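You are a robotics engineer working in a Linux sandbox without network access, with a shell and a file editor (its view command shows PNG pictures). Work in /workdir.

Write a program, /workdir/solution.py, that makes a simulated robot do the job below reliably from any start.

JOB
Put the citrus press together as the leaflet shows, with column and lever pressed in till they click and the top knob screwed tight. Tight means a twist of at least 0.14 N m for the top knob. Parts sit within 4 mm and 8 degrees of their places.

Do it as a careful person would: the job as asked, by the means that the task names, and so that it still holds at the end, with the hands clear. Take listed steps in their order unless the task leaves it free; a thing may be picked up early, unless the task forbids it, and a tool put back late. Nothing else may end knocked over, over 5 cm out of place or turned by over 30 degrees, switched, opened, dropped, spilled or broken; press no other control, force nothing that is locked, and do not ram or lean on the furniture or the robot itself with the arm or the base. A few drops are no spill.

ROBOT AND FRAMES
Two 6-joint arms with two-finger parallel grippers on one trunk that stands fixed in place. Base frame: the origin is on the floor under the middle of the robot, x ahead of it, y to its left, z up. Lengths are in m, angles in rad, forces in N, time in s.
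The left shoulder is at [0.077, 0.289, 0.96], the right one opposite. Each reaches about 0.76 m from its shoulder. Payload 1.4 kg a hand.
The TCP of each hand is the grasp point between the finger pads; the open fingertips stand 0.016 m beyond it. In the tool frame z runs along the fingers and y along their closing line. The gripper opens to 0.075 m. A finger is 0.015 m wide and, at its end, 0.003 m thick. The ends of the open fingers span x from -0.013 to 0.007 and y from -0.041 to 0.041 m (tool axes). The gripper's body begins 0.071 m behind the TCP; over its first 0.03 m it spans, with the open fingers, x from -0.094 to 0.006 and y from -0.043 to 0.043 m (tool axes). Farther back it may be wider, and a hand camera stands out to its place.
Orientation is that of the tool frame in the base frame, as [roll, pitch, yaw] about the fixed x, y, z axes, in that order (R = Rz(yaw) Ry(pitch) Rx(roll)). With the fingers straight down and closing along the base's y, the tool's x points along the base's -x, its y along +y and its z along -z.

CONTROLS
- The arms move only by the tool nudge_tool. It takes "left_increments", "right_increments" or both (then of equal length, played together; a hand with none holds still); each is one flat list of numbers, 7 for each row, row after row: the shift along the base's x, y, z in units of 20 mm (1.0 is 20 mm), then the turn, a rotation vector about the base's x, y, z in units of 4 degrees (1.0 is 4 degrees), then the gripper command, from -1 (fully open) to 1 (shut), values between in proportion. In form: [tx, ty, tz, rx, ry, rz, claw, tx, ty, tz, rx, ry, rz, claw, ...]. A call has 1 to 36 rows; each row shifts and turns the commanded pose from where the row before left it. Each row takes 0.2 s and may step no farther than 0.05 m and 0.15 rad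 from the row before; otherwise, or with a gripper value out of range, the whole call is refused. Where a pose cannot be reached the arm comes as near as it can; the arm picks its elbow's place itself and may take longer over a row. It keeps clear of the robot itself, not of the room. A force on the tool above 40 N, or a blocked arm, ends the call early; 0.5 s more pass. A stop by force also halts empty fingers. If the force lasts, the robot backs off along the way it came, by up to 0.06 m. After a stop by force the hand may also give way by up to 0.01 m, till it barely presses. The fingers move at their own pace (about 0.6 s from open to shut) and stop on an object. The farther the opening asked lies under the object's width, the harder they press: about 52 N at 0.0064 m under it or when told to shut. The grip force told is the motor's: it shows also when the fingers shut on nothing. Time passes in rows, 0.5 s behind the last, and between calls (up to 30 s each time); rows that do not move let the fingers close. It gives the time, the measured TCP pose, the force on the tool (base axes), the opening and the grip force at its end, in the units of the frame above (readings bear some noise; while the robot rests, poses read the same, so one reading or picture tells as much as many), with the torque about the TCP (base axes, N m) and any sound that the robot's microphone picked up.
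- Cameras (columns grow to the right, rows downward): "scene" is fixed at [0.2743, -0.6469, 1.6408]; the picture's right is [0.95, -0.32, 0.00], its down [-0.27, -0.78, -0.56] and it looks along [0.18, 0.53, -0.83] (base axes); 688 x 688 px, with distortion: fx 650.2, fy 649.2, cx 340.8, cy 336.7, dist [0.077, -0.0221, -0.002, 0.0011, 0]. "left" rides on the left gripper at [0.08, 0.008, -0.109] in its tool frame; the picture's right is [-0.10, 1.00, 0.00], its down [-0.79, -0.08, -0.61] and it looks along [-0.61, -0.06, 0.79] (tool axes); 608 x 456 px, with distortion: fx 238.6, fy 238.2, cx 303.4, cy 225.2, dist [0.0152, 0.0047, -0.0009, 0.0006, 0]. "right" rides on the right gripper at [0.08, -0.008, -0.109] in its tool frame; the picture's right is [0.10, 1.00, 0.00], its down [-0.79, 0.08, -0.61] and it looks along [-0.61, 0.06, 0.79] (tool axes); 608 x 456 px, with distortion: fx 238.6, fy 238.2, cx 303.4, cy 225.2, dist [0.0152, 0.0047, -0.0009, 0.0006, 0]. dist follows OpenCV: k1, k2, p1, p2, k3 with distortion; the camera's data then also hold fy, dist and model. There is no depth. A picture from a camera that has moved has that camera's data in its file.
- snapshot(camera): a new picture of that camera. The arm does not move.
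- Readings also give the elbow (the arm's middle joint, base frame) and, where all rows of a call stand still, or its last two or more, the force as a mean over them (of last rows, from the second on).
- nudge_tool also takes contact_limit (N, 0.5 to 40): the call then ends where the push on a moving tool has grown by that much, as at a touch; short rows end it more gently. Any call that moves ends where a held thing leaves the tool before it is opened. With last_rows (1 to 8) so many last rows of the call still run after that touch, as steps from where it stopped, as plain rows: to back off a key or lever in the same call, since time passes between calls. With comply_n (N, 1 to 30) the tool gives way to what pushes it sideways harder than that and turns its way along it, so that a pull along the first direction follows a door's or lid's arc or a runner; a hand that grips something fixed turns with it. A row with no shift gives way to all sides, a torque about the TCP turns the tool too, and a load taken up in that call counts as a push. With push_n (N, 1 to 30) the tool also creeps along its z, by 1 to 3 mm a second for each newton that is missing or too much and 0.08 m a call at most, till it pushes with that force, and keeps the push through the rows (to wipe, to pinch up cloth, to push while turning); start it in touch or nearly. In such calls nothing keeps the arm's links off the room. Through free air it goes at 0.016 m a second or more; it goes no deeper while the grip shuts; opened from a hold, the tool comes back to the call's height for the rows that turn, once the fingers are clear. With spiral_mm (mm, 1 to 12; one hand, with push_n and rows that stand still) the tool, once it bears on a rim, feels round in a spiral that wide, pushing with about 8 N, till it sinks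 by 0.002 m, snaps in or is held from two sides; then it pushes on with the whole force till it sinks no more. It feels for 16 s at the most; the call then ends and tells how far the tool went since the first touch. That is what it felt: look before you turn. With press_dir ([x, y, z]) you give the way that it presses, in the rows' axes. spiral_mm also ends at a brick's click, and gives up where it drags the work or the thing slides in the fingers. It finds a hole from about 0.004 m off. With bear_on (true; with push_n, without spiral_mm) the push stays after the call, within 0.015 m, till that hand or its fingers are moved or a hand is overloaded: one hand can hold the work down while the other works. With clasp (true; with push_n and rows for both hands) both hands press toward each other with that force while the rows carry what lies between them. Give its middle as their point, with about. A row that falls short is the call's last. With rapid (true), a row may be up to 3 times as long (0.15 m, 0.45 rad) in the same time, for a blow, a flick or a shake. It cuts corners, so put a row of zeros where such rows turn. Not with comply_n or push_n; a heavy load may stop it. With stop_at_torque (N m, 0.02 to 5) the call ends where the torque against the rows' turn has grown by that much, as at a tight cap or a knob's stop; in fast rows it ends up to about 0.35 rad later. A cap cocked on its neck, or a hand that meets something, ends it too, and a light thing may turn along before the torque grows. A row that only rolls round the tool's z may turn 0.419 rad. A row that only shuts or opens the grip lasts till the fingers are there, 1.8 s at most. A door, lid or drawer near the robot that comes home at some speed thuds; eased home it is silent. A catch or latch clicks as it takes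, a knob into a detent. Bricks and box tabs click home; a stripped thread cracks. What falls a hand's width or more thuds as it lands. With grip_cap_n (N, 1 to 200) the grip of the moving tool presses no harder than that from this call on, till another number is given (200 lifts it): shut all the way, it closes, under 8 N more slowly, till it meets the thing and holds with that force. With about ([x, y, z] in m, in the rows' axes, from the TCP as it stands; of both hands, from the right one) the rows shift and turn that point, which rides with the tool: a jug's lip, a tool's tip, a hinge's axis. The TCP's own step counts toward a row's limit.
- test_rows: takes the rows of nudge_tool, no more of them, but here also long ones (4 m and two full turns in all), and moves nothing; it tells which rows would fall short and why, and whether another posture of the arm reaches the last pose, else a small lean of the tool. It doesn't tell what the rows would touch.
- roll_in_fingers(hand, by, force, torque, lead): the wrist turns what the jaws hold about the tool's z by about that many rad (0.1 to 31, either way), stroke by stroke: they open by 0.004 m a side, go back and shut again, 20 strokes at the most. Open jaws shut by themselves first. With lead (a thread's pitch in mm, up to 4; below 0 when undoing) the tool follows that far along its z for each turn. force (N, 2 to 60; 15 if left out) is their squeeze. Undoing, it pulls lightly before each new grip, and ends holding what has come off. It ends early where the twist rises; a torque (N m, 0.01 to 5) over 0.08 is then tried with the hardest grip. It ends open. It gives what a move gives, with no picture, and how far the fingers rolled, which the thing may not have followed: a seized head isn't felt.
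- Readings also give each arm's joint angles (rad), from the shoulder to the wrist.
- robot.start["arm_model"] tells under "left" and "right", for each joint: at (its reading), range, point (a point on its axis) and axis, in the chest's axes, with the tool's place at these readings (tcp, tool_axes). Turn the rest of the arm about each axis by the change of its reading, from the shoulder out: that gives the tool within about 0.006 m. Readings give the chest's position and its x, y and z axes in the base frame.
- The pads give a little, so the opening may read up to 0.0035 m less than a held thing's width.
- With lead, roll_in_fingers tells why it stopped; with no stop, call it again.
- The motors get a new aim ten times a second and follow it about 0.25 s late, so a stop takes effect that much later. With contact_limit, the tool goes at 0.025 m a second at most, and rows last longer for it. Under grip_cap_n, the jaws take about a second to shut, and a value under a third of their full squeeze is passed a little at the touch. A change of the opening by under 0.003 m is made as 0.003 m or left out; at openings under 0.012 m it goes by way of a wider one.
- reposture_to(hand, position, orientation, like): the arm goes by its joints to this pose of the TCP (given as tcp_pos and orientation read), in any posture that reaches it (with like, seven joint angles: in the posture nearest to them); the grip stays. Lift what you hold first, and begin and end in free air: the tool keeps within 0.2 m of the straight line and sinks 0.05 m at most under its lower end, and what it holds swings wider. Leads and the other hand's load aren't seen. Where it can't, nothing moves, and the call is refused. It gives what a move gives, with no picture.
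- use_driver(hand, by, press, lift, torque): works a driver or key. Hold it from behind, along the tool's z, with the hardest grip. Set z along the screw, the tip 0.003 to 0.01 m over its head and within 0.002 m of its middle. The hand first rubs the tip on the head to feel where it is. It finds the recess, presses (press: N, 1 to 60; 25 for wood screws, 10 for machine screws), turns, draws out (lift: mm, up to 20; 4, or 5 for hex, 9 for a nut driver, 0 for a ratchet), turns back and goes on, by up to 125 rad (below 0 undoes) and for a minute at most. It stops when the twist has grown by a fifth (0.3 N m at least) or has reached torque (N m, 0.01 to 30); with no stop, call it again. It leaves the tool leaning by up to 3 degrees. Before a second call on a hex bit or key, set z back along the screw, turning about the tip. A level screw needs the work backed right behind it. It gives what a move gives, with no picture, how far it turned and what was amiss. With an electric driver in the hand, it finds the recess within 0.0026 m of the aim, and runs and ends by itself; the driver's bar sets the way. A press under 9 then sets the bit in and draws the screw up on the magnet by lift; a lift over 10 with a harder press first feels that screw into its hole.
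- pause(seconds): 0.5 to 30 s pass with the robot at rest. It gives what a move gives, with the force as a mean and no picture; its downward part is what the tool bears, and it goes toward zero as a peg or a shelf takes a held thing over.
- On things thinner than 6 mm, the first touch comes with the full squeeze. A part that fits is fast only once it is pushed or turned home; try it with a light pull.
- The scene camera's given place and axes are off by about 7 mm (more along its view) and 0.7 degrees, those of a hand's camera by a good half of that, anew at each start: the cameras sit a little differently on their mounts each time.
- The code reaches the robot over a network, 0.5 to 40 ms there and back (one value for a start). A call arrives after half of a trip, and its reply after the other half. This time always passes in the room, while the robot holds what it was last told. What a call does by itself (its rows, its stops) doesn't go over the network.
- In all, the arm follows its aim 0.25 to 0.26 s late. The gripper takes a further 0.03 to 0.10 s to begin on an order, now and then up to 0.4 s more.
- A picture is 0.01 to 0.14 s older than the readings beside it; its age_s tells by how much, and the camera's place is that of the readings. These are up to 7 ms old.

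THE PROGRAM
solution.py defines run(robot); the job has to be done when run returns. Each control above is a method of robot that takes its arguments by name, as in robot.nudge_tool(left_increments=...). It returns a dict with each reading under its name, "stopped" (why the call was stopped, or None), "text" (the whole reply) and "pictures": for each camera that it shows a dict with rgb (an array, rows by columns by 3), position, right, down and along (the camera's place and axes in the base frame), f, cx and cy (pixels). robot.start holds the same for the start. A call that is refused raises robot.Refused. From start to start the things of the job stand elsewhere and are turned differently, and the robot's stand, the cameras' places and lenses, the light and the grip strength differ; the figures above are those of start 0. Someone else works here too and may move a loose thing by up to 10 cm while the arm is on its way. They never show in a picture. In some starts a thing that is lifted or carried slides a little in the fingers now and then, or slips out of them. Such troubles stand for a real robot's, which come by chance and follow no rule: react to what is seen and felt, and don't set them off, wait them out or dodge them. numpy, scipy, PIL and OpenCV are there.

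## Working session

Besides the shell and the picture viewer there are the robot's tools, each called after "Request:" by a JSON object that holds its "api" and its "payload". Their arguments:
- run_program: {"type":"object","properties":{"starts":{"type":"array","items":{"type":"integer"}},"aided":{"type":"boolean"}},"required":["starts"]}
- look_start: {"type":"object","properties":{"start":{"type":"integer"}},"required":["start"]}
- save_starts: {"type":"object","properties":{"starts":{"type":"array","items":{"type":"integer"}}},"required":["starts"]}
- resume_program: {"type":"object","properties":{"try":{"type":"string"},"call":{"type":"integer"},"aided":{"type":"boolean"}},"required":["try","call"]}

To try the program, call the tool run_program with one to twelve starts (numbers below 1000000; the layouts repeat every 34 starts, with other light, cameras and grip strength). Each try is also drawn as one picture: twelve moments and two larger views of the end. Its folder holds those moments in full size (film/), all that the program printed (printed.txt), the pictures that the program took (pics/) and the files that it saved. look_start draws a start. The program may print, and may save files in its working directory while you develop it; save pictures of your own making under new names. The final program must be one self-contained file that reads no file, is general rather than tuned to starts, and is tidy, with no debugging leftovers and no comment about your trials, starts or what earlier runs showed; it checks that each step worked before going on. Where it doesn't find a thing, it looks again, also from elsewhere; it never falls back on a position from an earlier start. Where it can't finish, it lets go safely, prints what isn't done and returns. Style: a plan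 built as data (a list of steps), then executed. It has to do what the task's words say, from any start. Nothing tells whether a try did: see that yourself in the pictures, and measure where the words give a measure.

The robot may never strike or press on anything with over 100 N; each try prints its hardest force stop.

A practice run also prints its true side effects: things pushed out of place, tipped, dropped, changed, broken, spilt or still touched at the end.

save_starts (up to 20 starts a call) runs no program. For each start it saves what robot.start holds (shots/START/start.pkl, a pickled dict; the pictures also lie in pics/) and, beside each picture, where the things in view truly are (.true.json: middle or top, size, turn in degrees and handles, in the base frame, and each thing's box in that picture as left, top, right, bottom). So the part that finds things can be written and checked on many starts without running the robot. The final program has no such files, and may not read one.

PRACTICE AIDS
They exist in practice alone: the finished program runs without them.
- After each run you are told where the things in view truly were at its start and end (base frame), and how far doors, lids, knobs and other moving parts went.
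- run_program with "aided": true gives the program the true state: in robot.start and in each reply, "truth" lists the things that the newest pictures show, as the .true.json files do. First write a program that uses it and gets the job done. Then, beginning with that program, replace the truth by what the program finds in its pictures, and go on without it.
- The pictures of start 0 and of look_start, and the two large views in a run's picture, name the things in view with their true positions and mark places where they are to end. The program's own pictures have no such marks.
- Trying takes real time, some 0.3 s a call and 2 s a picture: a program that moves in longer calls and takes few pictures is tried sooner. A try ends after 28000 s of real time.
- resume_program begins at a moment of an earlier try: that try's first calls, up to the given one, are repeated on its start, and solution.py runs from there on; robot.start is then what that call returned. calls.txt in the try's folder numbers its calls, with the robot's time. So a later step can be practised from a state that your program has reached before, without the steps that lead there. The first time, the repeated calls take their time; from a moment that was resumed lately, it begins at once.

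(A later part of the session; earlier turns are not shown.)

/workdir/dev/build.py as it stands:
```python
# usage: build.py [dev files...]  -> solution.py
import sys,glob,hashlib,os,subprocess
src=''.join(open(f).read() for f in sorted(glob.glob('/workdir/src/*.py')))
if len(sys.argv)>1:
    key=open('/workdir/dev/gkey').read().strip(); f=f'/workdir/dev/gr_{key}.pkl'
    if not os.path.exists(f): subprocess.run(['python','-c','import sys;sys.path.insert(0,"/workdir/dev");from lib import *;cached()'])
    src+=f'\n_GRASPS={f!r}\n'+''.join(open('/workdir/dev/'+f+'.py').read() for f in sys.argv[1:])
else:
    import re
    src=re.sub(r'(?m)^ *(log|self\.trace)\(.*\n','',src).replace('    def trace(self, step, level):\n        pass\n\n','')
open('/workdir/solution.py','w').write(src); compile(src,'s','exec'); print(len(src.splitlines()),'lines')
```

```bash
cd /workdir; ls; ls dev | head -100; python dev/build.py; cp solution.py dev/cand_d.py; wc solution.py; python -m py_compile solution.py && echo ok; diff dev/cand_c.py dev/cand_d.py
```

```text
dev
pics
runs
shots
solution.py
src
start0
v
aid.py
boxcal.py
build.py
cadm.py
cand_a.py
cand_b.py
cand_c.py
cfit.pkl
cfit.py
cfit2.pkl
cp
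crops.py
drop.py
dropwhich
e1.py
e10.py
e2.py
e3.py
e4.py
e5.py
e6.py
e7.py
e8.py
e9.py
efit.py
ff.py
fr.py
gfit.pkl
gfit.py
gkey
good_040.py
gr_2.pkl
gr_h1.pkl
gr_h2.pkl
gr_h3.pkl
gr_h4.pkl
gr_h5.pkl
gr_h6.pkl
hook.py
kin.py
leaf.pkl
leaf.py
lg
lib.py
mont.py
only.py
ov
replay.py
rs.py
sfit.py
show.py
sm
snagop
sr.py
src_ctx10
src_ctx11
src_ctx12
src_ctx13
src_ctx14
src_ctx5
src_ctx9
stats.py
stud.pkl
sv.py
t1.py
t10.py
t11.py
t12.py
t13.py
t14.py
t15.py
t16.py
t17.py
t18.py
t19.py
t2.py
t20.py
t21.py
t22.py
t3.py
t30.py
t31.py
t32.py
t33.py
t34.py
t35.py
t36.py
t37.py
t38.py
t39.py
t4.py
t40.py
t41.py
t42.py
t43.py
t44.py
t45.py
t46.py
t47.py
2719 lines
  2719  16591 141537 solution.py
ok
2494c2494
<             if np.linalg.norm(off[:2]) < 0.015 and off[2] < step.rise - 0.005:
---
>             if np.linalg.norm(off[:2]) < 0.03 and off[2] < step.rise - 0.005:
2550a2551,2552
>             if not self.clicked():
>                 self.check_footing(step, helper if watched else "scene")
2560a2563,2573
> 
>     def check_footing(self, step, camera):
>         """See that the held part has not swung aside or slid up in the fingers, but stands in its socket."""
>         rig, name, hand = self.rig, step.part, self.hands.held.hand
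>         rig.slide(hand, rig.tool(hand))
>         self.belief.loosen(name, self.belief.slid(name, 6))
>         rig.look(camera, [name, step.host])
>         self.hands.look_at_held([step.host])
>         off = self.off_seat(step)
>         if np.linalg.norm(off[:2]) > 0.005 or off[2] > step.entry / 2:
>             raise Snag(f"the {name} has missed its socket")
```

```bash
cd /workdir; grep -n -i -E "trial|start [0-9]|earlier run|debug|todo|truth|open\(|pickle|imwrite|np\.save|np\.load|log\(|trace" solution.py | head -30; grep -n "print(" solution.py; python -m pyflakes solution.py 2>/dev/null | head; sed -n 1,60p solution.py
```

```text
247:        r, g, b = np.moveaxis(np.log(rgb + 22), 2, 0)
353:    def trace(self, mesh, T, covers=(), spacing=3.0):
354:        """Points along the lines that the mesh at pose T draws in this picture, as a Trace."""
365:        trace = Trace(points=a + (b - a) * part[:, None], along=unit(b - a), edges=edges, part=part)
366:        world = carry(T, trace.points)
372:        return trace.only(keep)
374:    def place(self, trace, T):
375:        """A trace's pixels and edge normals, and how the pixels move with a twist of the mesh about T's origin."""
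376:        world = carry(T, trace.points)
380:        along = unit(np.einsum("nij,nj->ni", slope, trace.along @ T[:3, :3].T))
420:class Trace:
428:        return Trace(**{name: column[keep] for name, column in self.__dict__.items()})
454:        self.trace = view.trace(mesh, T, covers)
455:        if len(self.trace) < 12:
457:        self.seen = len(self.trace)
458:        pixels, normals, motion = view.place(self.trace, T)
462:        tries = [self.refined(twist, self.trace, (2.0, 1.2, 0.8)) for twist in starts]
464:        self.trace = view.trace(mesh, nudged(T, twist), covers, 2.5)
465:        self.seen = len(self.trace)
467:            self.twist, self.left, self.support = self.refined(twist, self.trace, (1.2, 0.9, 0.8, 0.8))
498:    def refined(self, twist, trace, widths):
499:        centre = carry(self.expected, trace.points.mean(0))
505:            pixels, normals, motion = self.view.place(trace, nudged(self.expected, twist))
1490:                    merit = np.log(len(run)) - 0.5 * price + 100 * min(tips, 0.006) + bend
1741:                worth[name] = size / (np.trace(belief.between(name, camera)[1][:3, :3]) + 0.002 ** 2)
2317:                print(f"{step.part}: {snag}")
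2718:        print(f"Stopped: {snag}. Not done: {', '.join(step.part for action, step in left if action is Fitter.fit)}.")
import itertools
from contextlib import suppress
from dataclasses import dataclass, replace
from functools import cached_property, lru_cache

import cv2
import numpy as np
from scipy import ndimage
from scipy.spatial import ConvexHull
from scipy.spatial.transform import Rotation

MM = 1e-3
DEG = np.pi / 180
UP = np.array([0.0, 0.0, 1.0])
HANDS = ("left", "right")
TABLE_TOP = 0.74
TABLE_MIDDLE = np.array([(0.25, -0.68), (0.8, 0.42)])


# ---------------------------------------------------------------- poses

def spin(vector):
    return cv2.Rodrigues(np.asarray(vector, float))[0]


def turn_of(matrix):
    return Rotation.from_matrix(matrix).as_rotvec()


def pose(place=(0, 0, 0), axes=None):
    out = np.eye(4)
    out[:3, 3] = place
    if axes is not None:
        out[:3, :3] = axes
    return out


def rot_x(angle):
    return pose(axes=spin((angle, 0, 0)))


def rot_y(angle):
    return pose(axes=spin((0, angle, 0)))


def rot_z(angle):
    return pose(axes=spin((0, 0, angle)))


def shift(x=0.0, y=0.0, z=0.0):
    return pose((x, y, z))


def inv(T):
    return pose(-T[:3, :3].T @ T[:3, 3], T[:3, :3].T)


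def carry(T, points):
    return np.asarray(points) @ T[:3, :3].T + T[:3, 3]
```

```bash
cd /workdir; sed -n 2250,2719p solution.py
```

```text
        self.rig.look(hand, names)
        self.rig.slide(hand, self.belief.pose(names[0]) @ local)

    def watch(self, hand, target, worker, anew):
        """Bring the free hand's camera to where it sees the target past the working arm, and from another side than that arm's
        camera or, when it is to look anew, than before."""
        rig = self.rig
        q, rays, aside = rig.viewpoints(hand, target, (0.17, 0.22, 0.28, 0.36))
        centres, radii = arm_balls(self.belief, worker, rig.opening(worker), loaded=False)
        lines = target + unit(rays)[:, None] * np.linspace(0.025, 0.2, 12)[:, None]
        past = np.minimum(Room.to_balls(lines, 0.0, centres, radii), 0.02)
        known = unit(self.belief.pose((hand if anew else worker) + " camera")[:3, 3] - target)
        score = (60 * past - 6 * np.linalg.norm(rays, axis=1) - (4 if anew else 1.5) * abs(unit(rays) @ known) - 0.4 * aside
                 - 2 * abs(unit(rays)[:, 2] - 0.3) - 0.1 * np.linalg.norm(q - rig.joints(hand), axis=1))
        return rig.travel_to_best(hand, q, score)


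# ---------------------------------------------------------------- mounting

@dataclass
class Handle:
    """Where a standing part is pinched to press it in: a height on it, the point of the tool that goes there, the opening."""
    height: float
    point: tuple
    opening: float


@dataclass
class Step:
    """A part goes onto its host. It meets the host `entry` above its seat, is brought in `rise` above it and comes to rest at
    `rest` before it is pressed in by its handle or screwed down."""
    part: str
    host: str
    entry: float
    rise: float
    rest: float = 0.0
    grip: float = 200
    handle: Handle = None
    screwed: bool = False


class Fitter:
    def __init__(self, rig):
        self.rig, self.belief, self.hands, self.finder = rig, rig.belief, Hands(rig), Finder(rig)
        self.area, self.clicks_before, self.tried, self.left_at = None, 0, [], {}

    def stand_back(self):
        """Put back what is still held, and get both hands clear."""
        rig, hands = self.rig, self.hands
        with suppress(Snag):
            if hands.holds():
                hands.set_down(hands.origin)
        for hand in HANDS:
            with suppress(Snag):
                if not (hands.holds() and hands.held.hand == hand):
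                    hands.free(hand)
                    rig.park(hand)

    def carry_out(self, action, step):
        """Do one entry of the plan, and after a snag take stock and try anew."""
        self.tried, snagged = [], False
        for _ in range(ATTEMPTS):
            try:
                if snagged:
                    self.take_stock(step)
                return action(self, step)
            except Snag as snag:
                print(f"{step.part}: {snag}")
                snagged = True
        raise Snag(f"the {step.part} gives too much trouble")

    def survey(self, _):
        """Find all things, and learn how the arms' readings are off."""
        self.finder.search()
        for hand in HANDS:
            self.finder.calibrate(hand)
        self.area = cv2.convexHull(np.vstack([carry(self.belief.pose(step.part), PARTS[step.part].hull)[:, :2]
                                              for step in (BASE, *STEPS)]).astype(np.float32))[:, 0]

    def draw_near(self, step):
        """Slide the base a little toward the nearer arm if its socket is at the edge of reach."""
        self.get_bearings(step)
        part, lies = PARTS[step.part], self.belief.pose(step.part)
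        hand = nearer_first(lies[:3, 3])[0]
        way, room = (SHOULDER[hand] - lies[:3, 3]) * (1, 1, 0), Room(self.belief, hand, [step.part])
        goal = shift(*DRAWN * unit(way)) @ lies
        if np.linalg.norm(way) > FAR and room.to_things(carry(goal, part.hull)) > 0.008:
            grasps, price, widths = part.grasps
            ends = [Access(room, grasps, widths, T[None], PICK_RISE, PICK_GAP, 0) for T in (lies, goal)]
            for row, cost in zip(*cheapest_grasps(price, ends)):
                self.hands.drag(step.part, Leg(hand, grasps[row], widths[row], UPRIGHT, goal, cost, True))

    def bring_near(self, step):
        """Move a part to a free spot if those that go on before it would cut it off."""
        hands, name = self.hands, step.part
        coming = [(PARTS[before.part], self.seat(before)) for before in STEPS[:STEPS.index(step)]]

        def way_to_spot():
            return self.ways(step, 0, coming).best(direct=False) or self.ways(step, 1, coming).best(direct=False)

        self.finder.search()
        if name in self.left_at and not hands.held and gap(self.left_at[name], self.belief.pose(name))[0] < 0.015:
            return
        for _ in range(6):
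            if not (hands.held or self.ways(step, 0, coming).gets_cut_off()):
                break
            leg = way_to_spot()
            if self.shove_instead(step, leg):
                continue
            if leg and not hands.held:
                self.tried.append(leg)
                hands.take(name, leg, step.grip)
                leg = way_to_spot()
            if hands.held:
                hands.set_down(leg.goal if leg else hands.origin)
                if leg:
                    break
            elif not self.shove(step, best_shove(self.belief, name, self.area, self.rig.chance)):
                break
        self.left_at[name] = self.belief.pose(name)

    def ways(self, step, daring, coming=()):
        return Ways(self.belief, step.part, self.seat(step), step.rise, self.area, self.hands.held, self.tried, coming, daring)

    def shove(self, step, stroke):
        """Give the part a push, if there is a way to, and see where it ends."""
        if stroke:
            self.hands.shove(step.part, *stroke)
            self.take_stock(step)
        return bool(stroke)

    def shove_instead(self, step, leg):
        """Shove a far part nearer rather than take it by a very awkward grasp; tells whether that was done."""
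        if self.hands.held or not leg or leg.cost < AWKWARD:
            return False
        middle = carry(self.belief.pose(step.part), PARTS[step.part].balance)
        return (np.linalg.norm((middle - SHOULDER[leg.hand])[:2]) > FAR
                and self.shove(step, best_shove(self.belief, step.part, self.area, self.rig.chance)))

    def fit(self, step):
        """Mount a part and make it fast."""
        self.get_bearings(step)
        if self.hands.held or not self.seated(step):
            self.mount(step)
        if step.handle and not self.clicked():
            self.press_home(step)
        if step.screwed:
            self.screw(step)
        self.belief.hand_over(step.part, step.host)

    def get_bearings(self, step):
        """Find anew whatever is no longer seen where it was."""
        rig, belief, finder = self.rig, self.belief, self.finder
        rig.look("scene")
        if rig.missed["base"] > 1:
            finder.find_base(finder.tour([], ()))
        if not self.hands.held:
            finder.search()
            for name in belief.parts(None):
                if rig.missed[name] > 1 and name != "base" and not (name == step.part and self.seated(step)):
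                    spot = carry(belief.pose(name), PARTS[name].mesh.centre)
                    belief.forget(name)
                    finder.search(finder.close_ups(spot))

    def take_stock(self, step):
        """After a snag: get the hands free and find out where the part has got to."""
        rig, hands, belief, name = self.rig, self.hands, self.belief, step.part
        for hand in HANDS:
            rig.anchor(hand)
        if hands.holds():
            return rig.park(other_hand(hands.held.hand))
        last = belief.pose(name) if name in belief.local else None
        if hands.held:
            hands.give_up()
        for hand in HANDS:
            hands.free(hand)
        if step is BASE:
            return
        seat, lost = self.seat(step), last is None
        last = raised(seat, step.entry) if lost else last
        belief.forget(name)
        on_host = np.linalg.norm(last[:2, 3] - seat[:2, 3]) < 0.05
        views = self.finder.close_ups(carry(seat, PARTS[name].mesh.centre) if on_host else
                                      np.r_[carry(last, PARTS[name].mesh.centre)[:2], TABLE_TOP + 0.02])
        heights = np.arange(step.rest, min(last[2, 3] - seat[2, 3], step.entry) + 0.012, 0.012)
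        poses = [last] + [raised(seat, height) for height in heights]
        if not (on_host and self.finder.find_among(name, poses, views, 0.6 if lost else 0.72)):
            self.finder.search(views)

    def seat(self, step):
        """The pose that the part is to have, reckoned from its host."""
        host, base = PARTS[step.host], self.belief.pose("base")
        if self.belief.carrier.get(step.host) is None:
            return base @ PARTS[step.part].seat
        frame = min(self.belief.pose(step.host) @ host.alike @ inv(host.seat), key=lambda T: gap(T, base)[1])
        if host.turns > 4:
            frame = pose(self.belief.pose(step.host)[:3, 3], base[:3, :3]) @ inv(host.seat)
        return frame @ PARTS[step.part].seat

    def off_seat(self, step):
        seat, lies = self.seat(step), self.belief.pose(step.part)
        return min((twist_between(seat, T) for T in lies @ PARTS[step.part].alike), key=lambda twist: twist[3:] @ twist[3:])

    def seated(self, step):
        off = self.off_seat(step)
        return np.linalg.norm(off[:2]) < 0.0035 and -0.004 < off[2] < step.rest + 0.0035 and np.linalg.norm(off[3:]) < 7 * DEG

    def next_leg(self, step, daring):
        held, ways = self.hands.held, self.ways(step, daring)
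        unfit = held and (held.skew or sum(leg is held for leg in self.tried) > 2)
        return (unfit and ways.best(direct=False)) or ways.best()

    def mount(self, step):
        """Take the part and bring it to its seat: by way of the table if no one grasp will do, and after a shove if none will."""
        hands = self.hands
        for _ in range(10):
            leg = self.next_leg(step, 0)
            stroke = not (leg or hands.held) and best_shove(self.belief, step.part, self.area, self.rig.chance)
            if not (leg or (stroke and self.tried and self.rig.chance.random() < 0.5)):
                leg = self.next_leg(step, 1)
            if not (leg or hands.held):
                if not self.shove(step, stroke):
                    raise Snag(f"no way to get at the {step.part}")
                continue
            if self.shove_instead(step, leg):
                continue
            self.tried.append(hands.held or leg)
            if not hands.held:
                hands.take(step.part, leg, step.grip)
            elif not (leg and leg.final):
                hands.set_down(leg.goal if leg else hands.origin)
            else:
                try:
                    return self.insert(step, leg)
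                except Snag:
                    self.draw_out(step)
                    raise
        raise Snag(f"no grasp brings the {step.part} to its seat")

    def draw_out(self, step):
        """Lift a part that is still held straight off its host. A column that stood high by its stud's length is end for end."""
        rig, hands = self.rig, self.hands
        if hands.holds():
            off = self.off_seat(step)
            if np.linalg.norm(off[:2]) < 0.03 and off[2] < step.rise - 0.005:
                rig.slide(hands.held.hand, raised(rig.tool(hands.held.hand), step.rise - off[2]), 0.007)
                if step.part == "column" and 0.009 < off[2] < 0.015:
                    hands.rename(END_FOR_END)

    def insert(self, step, leg):
        rig, hands, belief, hand, name = self.rig, self.hands, self.belief, leg.hand, step.part
        turn, helper = inv(self.seat(step)) @ leg.goal, other_hand(hand)

        def at(height):
            return hands.tool_for(raised(self.seat(step) @ turn, height))

        def height():
            return self.off_seat(step)[2]

        def sunk_to(level, pushes, guided=False):
            for force, stir in pushes:
                if rig.opening(hand) > 1.03 * pinched + 0.0005:
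                    raise Snag(f"the {name} is being prised out of the fingers")
                if height() < level:
                    break
                if guided:
                    belief.unsettle(hand, spread_of(1, 0.4))
                    belief.pin(name, step.host, at(height()) @ belief.local[name], spread_of((0.6, 0.6, 50), 2))
                rig.trim(hand, -0.6 * self.off_seat(step) * (1, 1, 0, 0, 0, 0))
                rig.press(hand, at(height() - 0.001), force, stir, 2 + int(stir / 0.00025))
            return height() < level

        hands.reach(hand, at(step.rise))
        hands.look_at_held()
        rig.slide(hand, at(step.entry + 0.008))
        self.clicks_before, watched, pinched = rig.clicks, False, rig.opening(hand)
        for attempt in range(4):
            hands.look_at_held([step.host])
            belief.unsettle(hand, spread_of(1.2, 0.5))
            if watched:
                rig.look(helper, [name, step.host])
            watched = hands.watch(helper, carry(self.seat(step), (0, 0, step.entry + 0.005)), hand, watched) or watched
            rig.look(helper if watched else "scene", [name, step.host])
            if rig.missed["base"] > 1:
                raise Snag("the base is not where it was")
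            rig.settle(hand, at(step.entry + 0.003), point=belief.local[name][:3, 3])
            rig.slide(hand, at(step.entry - 0.001), 0.002)
            if sunk_to(max(step.entry - 0.006, step.rest + 0.002), [(force, stir * (1 + attempt / 2)) for force, stir in FEELING]):
                break
            rig.slide(hand, at(step.entry + 0.008))
        else:
            raise Snag(f"the {name} does not go in")
        for level in np.arange(step.rest, height() - 0.002, 0.025)[::-1]:
            rig.slide(hand, at(level), 0.007)
            if not sunk_to(level + 0.008, UNJAMMING, step.host == "column"):
                raise Snag(f"the {name} jams")
        rig.press(hand, at(step.rest), 4)
        if step.screwed:
            self.start_thread(hand, at(step.rest))
        elif step.handle:
            self.bear_down(hand, 21, 0.003)
            if not self.clicked():
                self.check_footing(step, helper if watched else "scene")
        hands.let_go()
        hands.withdraw(hand)
        belief.loosen(name, spread_of((2, 2, 3), 1.3))
        if watched:
            rig.look(helper, [name])
        rig.look(hand, [name])
        if not self.seated(step) or rig.missed[name] > 1:
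            if not (step.handle and self.clicked()):
                raise Snag(f"the {name} is not on its seat")
            belief.put(name, self.seat(step) @ turn, spread_of(1.5, 1))

    def check_footing(self, step, camera):
        """See that the held part has not swung aside or slid up in the fingers, but stands in its socket."""
        rig, name, hand = self.rig, step.part, self.hands.held.hand
        rig.slide(hand, rig.tool(hand))
        self.belief.loosen(name, self.belief.slid(name, 6))
        rig.look(camera, [name, step.host])
        self.hands.look_at_held([step.host])
        off = self.off_seat(step)
        if np.linalg.norm(off[:2]) > 0.005 or off[2] > step.entry / 2:
            raise Snag(f"the {name} has missed its socket")

    def clicked(self):
        return self.rig.clicks > self.clicks_before

    def bear_down(self, hand, most, give):
        """Push down harder and harder till a click is heard, the part slides in the fingers or the arm is strained too far."""
        rig, goal = self.rig, self.rig.tool(hand)
        for force in np.arange(9, min(most, 0.36 / rig.strain(hand, rig.joints(hand))), 3.7):
            if self.clicked() or rig.tool(hand)[2, 3] < goal[2, 3] - give - 0.002:
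                break
            rig.jab(hand, goal, force)

    def press_home(self, step):
        """Pinch a part that stands loose in its socket from above, and press it in."""
        rig, hands, belief, name, handle = self.rig, self.hands, self.belief, step.part, step.handle
        spot, options = carry(belief.pose(name), (0, 0, handle.height)), []
        for hand in HANDS:
            room = rig.room(hand, alone=True)
            for tilt, turn in itertools.product(np.arange(10, 91, 5) * DEG, np.arange(-90, 91, 15) * DEG):
                axes = aimed(np.arctan2(*(spot - SHOULDER[hand])[1::-1]) + turn, tilt)
                tool = pose(spot - axes @ handle.point, axes)
                q = room.arm.joints(np.array([tool, raised(tool, 0.03)]))
                if leeway(q).min() > 0.2 and room.clearance(q, handle.opening, True).min() > 0.001:
                    cost = rig.strain(hand, q[0]) * rig.chance.uniform(1, 1.2) + 0.001 * abs(turn) + 0.02 * overstretch(q[0])
                    options.append((cost, hand, tool))
        if not options:
            raise Snag(f"no way to press the {name} in")
        _, hand, tool = min(options, key=lambda option: option[0])
        grasp = inv(belief.pose(name)) @ tool
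        hands.get_ready(hand, handle.opening)
        hands.enter(hand, belief.pose(name) @ grasp, [name])
        rig.settle(hand, belief.pose(name) @ grasp, 0.001, tries=4)
        rig.jaws(hand, 0.0)
        self.bear_down(hand, 48, 0.007)
        rig.jaws(hand, handle.opening)
        hands.withdraw(hand)
        rig.look(hand, [name])
        if not self.clicked():
            raise Snag(f"the {name} does not click")

    def start_thread(self, hand, tool):
        """Turn the held knob onto its thread as far as the arm can."""
        rig, name = self.rig, self.hands.name
        axis, room = pose(self.belief.pose(name)[:3, 3]), rig.room(hand, [name])
        q = room.arm.joints(np.array([axis @ rot_z(-k * 6 * DEG) @ inv(axis) @ tool for k in range(1, 9)]))
        able = leeway(q) > 0.15
        able[able] = room.clearance(q[able], rig.opening(hand) + PICK_GAP) > 0.008
        if able[0]:
            rig.follow(hand, q[np.cumprod(able) > 0])

    def screw(self, step):
        """Run the knob down with a light grip that slips when it is home, then twist it tight with a firm one."""
        rig, hands, belief, name = self.rig, self.hands, self.belief, step.part
        sweep = widest_sweep(belief, name, self.seat(step))
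        if sweep is None:
            raise Snag(f"no way to turn the {name}")
        hand, span, wide = sweep.hand, sweep.first - sweep.last, jaw_gap(sweep.width, PICK_GAP)
        middle = sweep.first - span / 2

        def at(angle):
            return sweep.tool(belief.pose(name)[:3, 3], angle)

        def swing(end):
            start = middle + wrap(heading(rig.tool(hand) @ inv(sweep.grasp)) - middle)
            angles = np.linspace(start, end, 40)
            q = belief.arms[hand].joints(np.array([at(angle) for angle in angles]))
            way = np.r_[0, np.cumsum(np.nan_to_num(abs(np.diff(q, axis=0)).max(1)))]
            angles = np.interp(way[-1] * eased(1 + int(way[-1] / 0.12)), way, angles)
            return rig.follow(hand, belief.arms[hand].joints(np.array([at(angle) for angle in angles])))

        def regrip(end):
            rig.jaws(hand, wide, 200)
            ended = swing(end)
            if ended:
                raise Snag(ended)

        def height():
            belief.loosen(name, spread_of((0.1, 0.1, 1.5), 0.1))
            rig.look(hand, [name])
            return self.off_seat(step)[2]

        def twisted_tight():
            start = middle + min(span / 2, 25 * DEG)
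            swing(start)
            swing(start - 3 * DEG)
            idle = max(rig.twisting(hand), 0.05)
            rig.jaws(hand, 0.0, 40)
            for angle in start - np.arange(4 * DEG, min(span, 42 * DEG), 1.2 * DEG):
                if swing(angle) or rig.twisting(hand) > idle + TIGHT:
                    break
            tight = rig.twisting(hand) > idle + TIGHT
            regrip(middle)
            return tight

        hands.get_ready(hand, wide)
        hands.enter(hand, at(middle), [name])
        for _ in range(14):
            rig.settle(hand, at(middle), 0.0015, 0.002, tries=2)
            to_go = height() / PITCH * 2 * np.pi
            if to_go < 4 and twisted_tight():
                return hands.withdraw(hand)
            swing(sweep.first)
            strokes = int(np.clip(to_go / span + 1, 1, 9 / span + 1))
            for stroke in range(strokes):
                rig.jaws(hand, 0.0, 12)
                if swing(sweep.last) or stroke == strokes - 1:
                    break
                regrip(sweep.first)
            rig.jaws(hand, wide, 200)
            rig.look(hand, [name])
            regrip(middle)
        raise Snag(f"the {name} does not get tight")


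PITCH, TIGHT, DRAWN, AWKWARD, ATTEMPTS = 1.25 * MM, 0.28, 0.04, 8.5, 16
FEELING = [(2, 0), (3, 0), (3, 0.001), (3, 0.0015), (4, 0.002), (4, 0.0035), (6, 0.002)]
UNJAMMING = [(5, 0), (7, 0.002), (10, 0.003)]

BASE = Step("base", "table", 0.0, 0.0)
STEPS = [
    Step("column", "base", 0.027, 0.045, rest=0.001, handle=Handle(0.211, (0.003, 0, 0.012), 0.022)),
    Step("cup", "base", 0.003, 0.03, grip=20),
    Step("spacer", "column", 0.177, 0.2),
    Step("ring arm", "column", 0.137, 0.16),
    Step("funnel", "ring arm", 0.022, 0.045, grip=30),
    Step("strainer", "funnel", 0.012, 0.04, grip=25),
    Step("spring", "column", 0.11, 0.133, grip=20),
    Step("head", "column", 0.062, 0.085),
    Step("buffer", "column", 0.017, 0.04, grip=20),
    Step("knob", "column", 0.012, 0.025, rest=0.008, screwed=True),
    Step("lever", "head", 0.0206, 0.035, rest=0.001, handle=Handle(0.108, (-0.003, 0, 0.004), 0.04)),
]
PLAN = [(Fitter.survey, BASE), (Fitter.draw_near, BASE),
        *(entry for k, step in enumerate(STEPS, 1)
          for entry in [*((Fitter.bring_near, later) for later in STEPS[k:]), (Fitter.fit, step)])]


def run(robot):
    fitter, left = Fitter(Rig(robot)), list(PLAN)
    try:
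        while left:
            fitter.carry_out(*left[0])
            left.pop(0)
    except Snag as snag:
        print(f"Stopped: {snag}. Not done: {', '.join(step.part for action, step in left if action is Fitter.fit)}.")
    fitter.stand_back()
```

Request:
{"api": "run_program", "payload": {"starts": [1060,1061,1062,1063,1069,1090,1091]}}

```text
start 1060: the program ran to its end; ended at 1114 s after 585 calls; force stops 0; side effects: none; picture: runs/070_start1060/film.png
truly, at the start (base frame, m): press base middle [0.464, -0.112, 0.762], turned 76.0 degrees; juice cup middle [0.523, -0.291, 0.766], turned 115.0 degrees; square spacer middle [0.318, 0.159, 0.76], turned -88.0 degrees; ring arm middle [0.542, 0.056, 0.753], turned 89.0 degrees; juice funnel middle [0.292, -0.165, 0.761], turned 95.0 degrees; strainer cone middle [0.263, -0.472, 0.76], turned 114.0 degrees; return spring middle [0.474, 0.213, 0.764], turned -11.0 degrees; press head middle [0.382, -0.341, 0.762], turned -3.0 degrees; rubber buffer middle [0.245, -0.078, 0.748], turned -18.0 degrees; square column middle [0.392, 0.139, 0.75], turned 85.0 degrees; top knob middle [0.65, -0.412, 0.752], turned 63.0 degrees; press lever middle [0.481, -0.447, 0.751], turned 172.0 degrees
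truly, at the end (base frame, m): press base middle [0.464, -0.112, 0.762], turned 76.0 degrees; juice cup middle [0.487, -0.119, 0.784], turned 143.0 degrees; square spacer middle [0.41, -0.099, 0.805], turned 167.0 degrees; ring arm middle [0.46, -0.112, 0.838], turned 76.0 degrees; juice funnel middle [0.488, -0.119, 0.837], turned 113.0 degrees; strainer cone middle [0.488, -0.119, 0.866], turned -157.0 degrees; return spring middle [0.41, -0.099, 0.876], turned -74.0 degrees; press head middle [0.457, -0.103, 0.922], turned 76.0 degrees; rubber buffer middle [0.411, -0.099, 0.953], turned -104.0 degrees; square column middle [0.411, -0.099, 0.866], turned -14.0 degrees; top knob middle [0.411, -0.099, 0.974], turned 121.0 degrees; press lever middle [0.421, -0.062, 0.983], turned 26.0 degrees
column: the column jams
column: the column jams

start 1061: the program ran to its end; ended at 957 s after 502 calls; force stops 0; side effects: none; picture: runs/070_start1061/film.png
truly, at the start (base frame, m): press base middle [0.38, -0.194, 0.762], turned 89.0 degrees; juice cup middle [0.541, -0.186, 0.766], turned -158.0 degrees; square spacer middle [0.548, -0.024, 0.76], turned -160.0 degrees; ring arm middle [0.479, 0.249, 0.753], turned 135.0 degrees; juice funnel middle [0.3, -0.321, 0.761], turned 88.0 degrees; strainer cone middle [0.277, -0.447, 0.76], turned -49.0 degrees; return spring middle [0.328, -0.047, 0.764], turned 119.0 degrees; press head middle [0.409, -0.444, 0.762], turned -2.0 degrees; rubber buffer middle [0.523, 0.075, 0.748], turned 106.0 degrees; square column middle [0.24, 0.126, 0.75], turned 85.0 degrees; top knob middle [0.459, -0.066, 0.752], turned 6.0 degrees; press lever middle [0.647, -0.401, 0.751], turned 180.0 degrees
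truly, at the end (base frame, m): press base middle [0.38, -0.194, 0.762], turned 89.0 degrees; juice cup middle [0.404, -0.195, 0.784], turned -145.0 degrees; square spacer middle [0.325, -0.193, 0.805], turned 179.0 degrees; ring arm middle [0.376, -0.194, 0.837], turned 89.0 degrees; juice funnel middle [0.404, -0.195, 0.837], turned 118.0 degrees; strainer cone middle [0.406, -0.194, 0.866], turned -16.0 degrees; return spring middle [0.326, -0.193, 0.876], turned 76.0 degrees; press head middle [0.372, -0.186, 0.922], turned 89.0 degrees; rubber buffer middle [0.326, -0.193, 0.954], turned 89.0 degrees; square column middle [0.326, -0.193, 0.866], turned -91.0 degrees; top knob middle [0.326, -0.193, 0.974], turned -27.0 degrees; press lever middle [0.328, -0.154, 0.983], turned -76.0 degrees

start 1062: the program ran to its end; ended at 1098 s after 600 calls; force stops 0; side effects: none; picture: runs/070_start1062/film.png
truly, at the start (base frame, m): press base middle [0.465, -0.072, 0.762], turned -84.0 degrees; juice cup middle [0.301, -0.059, 0.766], turned -102.0 degrees; square spacer middle [0.401, 0.043, 0.76], turned -80.0 degrees; ring arm middle [0.521, 0.15, 0.753], turned 179.0 degrees; juice funnel middle [0.417, -0.22, 0.761], turned -123.0 degrees; strainer cone middle [0.324, -0.391, 0.76], turned -95.0 degrees; return spring middle [0.28, 0.136, 0.764], turned -78.0 degrees; press head middle [0.457, -0.392, 0.762], turned 165.0 degrees; rubber buffer middle [0.61, 0.256, 0.748], turned -74.0 degrees; square column middle [0.337, 0.16, 0.75], turned 91.0 degrees; top knob middle [0.556, -0.226, 0.752], turned 46.0 degrees; press lever middle [0.653, -0.321, 0.751], turned 179.0 degrees
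truly, at the end (base frame, m): press base middle [0.465, -0.072, 0.762], turned -84.0 degrees; juice cup middle [0.44, -0.075, 0.784], turned -91.0 degrees; square spacer middle [0.52, -0.066, 0.805], turned -84.0 degrees; ring arm middle [0.469, -0.072, 0.837], turned -84.0 degrees; juice funnel middle [0.44, -0.074, 0.837], turned -69.0 degrees; strainer cone middle [0.44, -0.074, 0.866], turned -29.0 degrees; return spring middle [0.52, -0.066, 0.876], turned -138.0 degrees; press head middle [0.474, -0.079, 0.922], turned -84.0 degrees; rubber buffer middle [0.519, -0.066, 0.953], turned -174.0 degrees; square column middle [0.519, -0.066, 0.866], turned 6.0 degrees; top knob middle [0.519, -0.066, 0.974], turned 63.0 degrees; press lever middle [0.522, -0.105, 0.983], turned 28.0 degrees
funnel: the fingers did not close on the funnel

start 1063: the program ran to its end; ended at 991 s after 528 calls; force stops 0; side effects: none; picture: runs/070_start1063/film.png
truly, at the start (base frame, m): press base middle [0.463, -0.044, 0.762], turned -85.0 degrees; juice cup middle [0.636, -0.177, 0.766], turned 80.0 degrees; square spacer middle [0.541, 0.116, 0.76], turned 25.0 degrees; ring arm middle [0.528, 0.293, 0.753], turned -113.0 degrees; juice funnel middle [0.379, -0.179, 0.761], turned -98.0 degrees; strainer cone middle [0.371, -0.295, 0.76], turned -177.0 degrees; return spring middle [0.645, 0.035, 0.764], turned -156.0 degrees; press head middle [0.486, -0.334, 0.762], turned 0.0 degrees; rubber buffer middle [0.707, 0.266, 0.748], turned 99.0 degrees; square column middle [0.351, 0.224, 0.75], turned 75.0 degrees; top knob middle [0.539, -0.183, 0.752], turned -144.0 degrees; press lever middle [0.561, -0.328, 0.751], turned 177.0 degrees
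truly, at the end (base frame, m): press base middle [0.463, -0.044, 0.762], turned -85.0 degrees; juice cup middle [0.439, -0.047, 0.784], turned 98.0 degrees; square spacer middle [0.518, -0.04, 0.805], turned 5.0 degrees; ring arm middle [0.467, -0.044, 0.837], turned -85.0 degrees; juice funnel middle [0.438, -0.047, 0.837], turned -102.0 degrees; strainer cone middle [0.436, -0.048, 0.866], turned 178.0 degrees; return spring middle [0.518, -0.04, 0.876], turned 154.0 degrees; press head middle [0.472, -0.051, 0.922], turned -85.0 degrees; rubber buffer middle [0.518, -0.04, 0.954], turned 5.0 degrees; square column middle [0.518, -0.04, 0.866], turned 5.0 degrees; top knob middle [0.518, -0.04, 0.974], turned -154.0 degrees; press lever middle [0.52, -0.078, 0.983], turned 14.0 degrees

start 1069: the program ran to its end; ended at 1817 s after 918 calls; force stops 0; side effects: none; picture: runs/070_start1069/film.png
truly, at the start (base frame, m): press base middle [0.53, -0.07, 0.762], turned -90.0 degrees; juice cup middle [0.308, 0.001, 0.766], turned -142.0 degrees; square spacer middle [0.377, -0.139, 0.76], turned -77.0 degrees; ring arm middle [0.463, 0.104, 0.753], turned -98.0 degrees; juice funnel middle [0.528, -0.243, 0.761], turned -84.0 degrees; strainer cone middle [0.37, -0.252, 0.76], turned 81.0 degrees; return spring middle [0.359, -0.08, 0.764], turned 81.0 degrees; press head middle [0.523, -0.425, 0.762], turned 4.0 degrees; rubber buffer middle [0.52, 0.227, 0.748], turned 17.0 degrees; square column middle [0.34, 0.192, 0.75], turned 89.0 degrees; top knob middle [0.608, -0.236, 0.752], turned 173.0 degrees; press lever middle [0.753, -0.355, 0.751], turned 159.0 degrees
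truly, at the end (base frame, m): press base middle [0.53, -0.07, 0.762], turned -90.0 degrees; juice cup middle [0.505, -0.068, 0.784], turned -133.0 degrees; square spacer middle [0.585, -0.069, 0.805], turned -89.0 degrees; ring arm middle [0.534, -0.07, 0.837], turned -90.0 degrees; juice funnel middle [0.504, -0.071, 0.837], turned -19.0 degrees; strainer cone middle [0.503, -0.072, 0.866], turned 67.0 degrees; return spring middle [0.585, -0.07, 0.876], turned 49.0 degrees; press head middle [0.538, -0.077, 0.922], turned -89.0 degrees; rubber buffer middle [0.585, -0.07, 0.953], turned -89.0 degrees; square column middle [0.585, -0.07, 0.866], turned 1.0 degrees; top knob middle [0.585, -0.07, 0.974], turned 178.0 degrees; press lever middle [0.584, -0.108, 0.983], turned -32.0 degrees
lever: out of reach
lever: out of reach
spring: the spring slipped out of the fingers
lever: out of reach

start 1090: the program ran to its end; ended at 985 s after 522 calls; force stops 0; side effects: none; picture: runs/070_start1090/film.png
truly, at the start (base frame, m): press base middle [0.505, -0.116, 0.762], turned -87.0 degrees; juice cup middle [0.307, -0.147, 0.766], turned 140.0 degrees; square spacer middle [0.438, 0.102, 0.76], turned 88.0 degrees; ring arm middle [0.481, 0.191, 0.753], turned -103.0 degrees; juice funnel middle [0.545, -0.262, 0.761], turned 118.0 degrees; strainer cone middle [0.379, -0.256, 0.76], turned -50.0 degrees; return spring middle [0.632, 0.025, 0.764], turned -124.0 degrees; press head middle [0.443, -0.448, 0.762], turned 154.0 degrees; rubber buffer middle [0.405, 0.009, 0.748], turned -28.0 degrees; square column middle [0.314, 0.033, 0.75], turned 99.0 degrees; top knob middle [0.66, -0.213, 0.752], turned -11.0 degrees; press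 lever middle [0.599, -0.461, 0.751], turned -173.0 degrees
truly, at the end (base frame, m): press base middle [0.505, -0.116, 0.762], turned -87.0 degrees; juice cup middle [0.479, -0.117, 0.784], turned 163.0 degrees; square spacer middle [0.56, -0.114, 0.805], turned 93.0 degrees; ring arm middle [0.509, -0.114, 0.838], turned -89.0 degrees; juice funnel middle [0.479, -0.116, 0.837], turned 127.0 degrees; strainer cone middle [0.479, -0.116, 0.866], turned -42.0 degrees; return spring middle [0.56, -0.114, 0.876], turned -134.0 degrees; press head middle [0.513, -0.122, 0.922], turned -89.0 degrees; rubber buffer middle [0.56, -0.113, 0.953], turned -89.0 degrees; square column middle [0.56, -0.113, 0.866], turned 1.0 degrees; top knob middle [0.56, -0.113, 0.974], turned -27.0 degrees; press lever middle [0.559, -0.152, 0.983], turned 19.0 degrees

start 1091: the program ran to its end; ended at 2852 s after 1244 calls; force stops 0; side effects: press funnel on the floor; picture: runs/070_start1091/film.png
truly, at the start (base frame, m): press base middle [0.432, -0.039, 0.762], turned -79.0 degrees; juice cup middle [0.432, -0.217, 0.766], turned 128.0 degrees; square spacer middle [0.46, 0.1, 0.76], turned -71.0 degrees; ring arm middle [0.384, 0.249, 0.753], turned 176.0 degrees; juice funnel middle [0.257, -0.044, 0.761], turned 10.0 degrees; strainer cone middle [0.542, -0.185, 0.76], turned 159.0 degrees; return spring middle [0.619, 0.085, 0.764], turned 47.0 degrees; press head middle [0.413, -0.349, 0.762], turned 12.0 degrees; rubber buffer middle [0.537, 0.166, 0.748], turned -112.0 degrees; square column middle [0.272, 0.222, 0.75], turned 104.0 degrees; top knob middle [0.249, -0.24, 0.752], turned 52.0 degrees; press lever middle [0.539, -0.325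, 0.751], turned -166.0 degrees
truly, at the end (base frame, m): press base middle [0.432, -0.039, 0.762], turned -78.0 degrees; juice cup middle [0.406, -0.044, 0.784], turned 149.0 degrees; square spacer middle [0.486, -0.028, 0.805], turned -78.0 degrees; ring arm middle [0.436, -0.037, 0.837], turned -81.0 degrees; strainer cone middle [0.542, -0.185, 0.76], turned 159.0 degrees; return spring middle [0.619, 0.085, 0.764], turned 47.0 degrees; press head middle [0.413, -0.349, 0.762], turned 12.0 degrees; rubber buffer middle [0.537, 0.166, 0.748], turned -112.0 degrees; square column middle [0.486, -0.028, 0.866], turned -81.0 degrees; top knob middle [0.249, -0.24, 0.752], turned 52.0 degrees; press lever middle [0.539, -0.325, 0.751], turned -166.0 degrees
spacer: the spacer does not go in
spacer: the spacer jams
funnel: stopped in row 9 (left hand): the held thing left the tool; the commanded pose is now the measured one
funnel: not found: funnel
funnel: no way to get at the funnel
funnel: not found: funnel
funnel: not found: funnel
funnel: not found: funnel
funnel: the funnel is not where it was
funnel: not found: funnel
funnel: not found: funnel
funnel: not found: funnel
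funnel: not found: funnel
funnel: not found: funnel
funnel: not found: funnel
funnel: the funnel is not where it was
funnel: not found: funnel
funnel: the funnel is not where it was
Stopped: the funnel gives too much trouble. Not done: funnel, strainer, spring, head, buffer, knob, lever.
```

```bash
cd /workdir; ls runs/070_start1091 runs/070_start1091/film; ls runs/070_start1091/pics | wc -l; grep -n "left the tool" runs/070_start1091/calls.txt | head; head -5 runs/070_start1091/calls.txt | cut -c1-300
```

```text
runs/070_start1091:
calls.txt
film
film.png
pics
printed.txt
solution.py

runs/070_start1091/film:
00_0s.png
01_372s.png
02_782s.png
03_1286s.png
04_1668s.png
05_1934s.png
06_2230s.png
07_2360s.png
08_2539s.png
09_2669s.png
10_2746s.png
11_2852s.png
984
1 2.9 s nudge_tool
2 4.8 s nudge_tool
3 4.8 s snapshot
4 6.8 s nudge_tool
5 6.9 s snapshot
```

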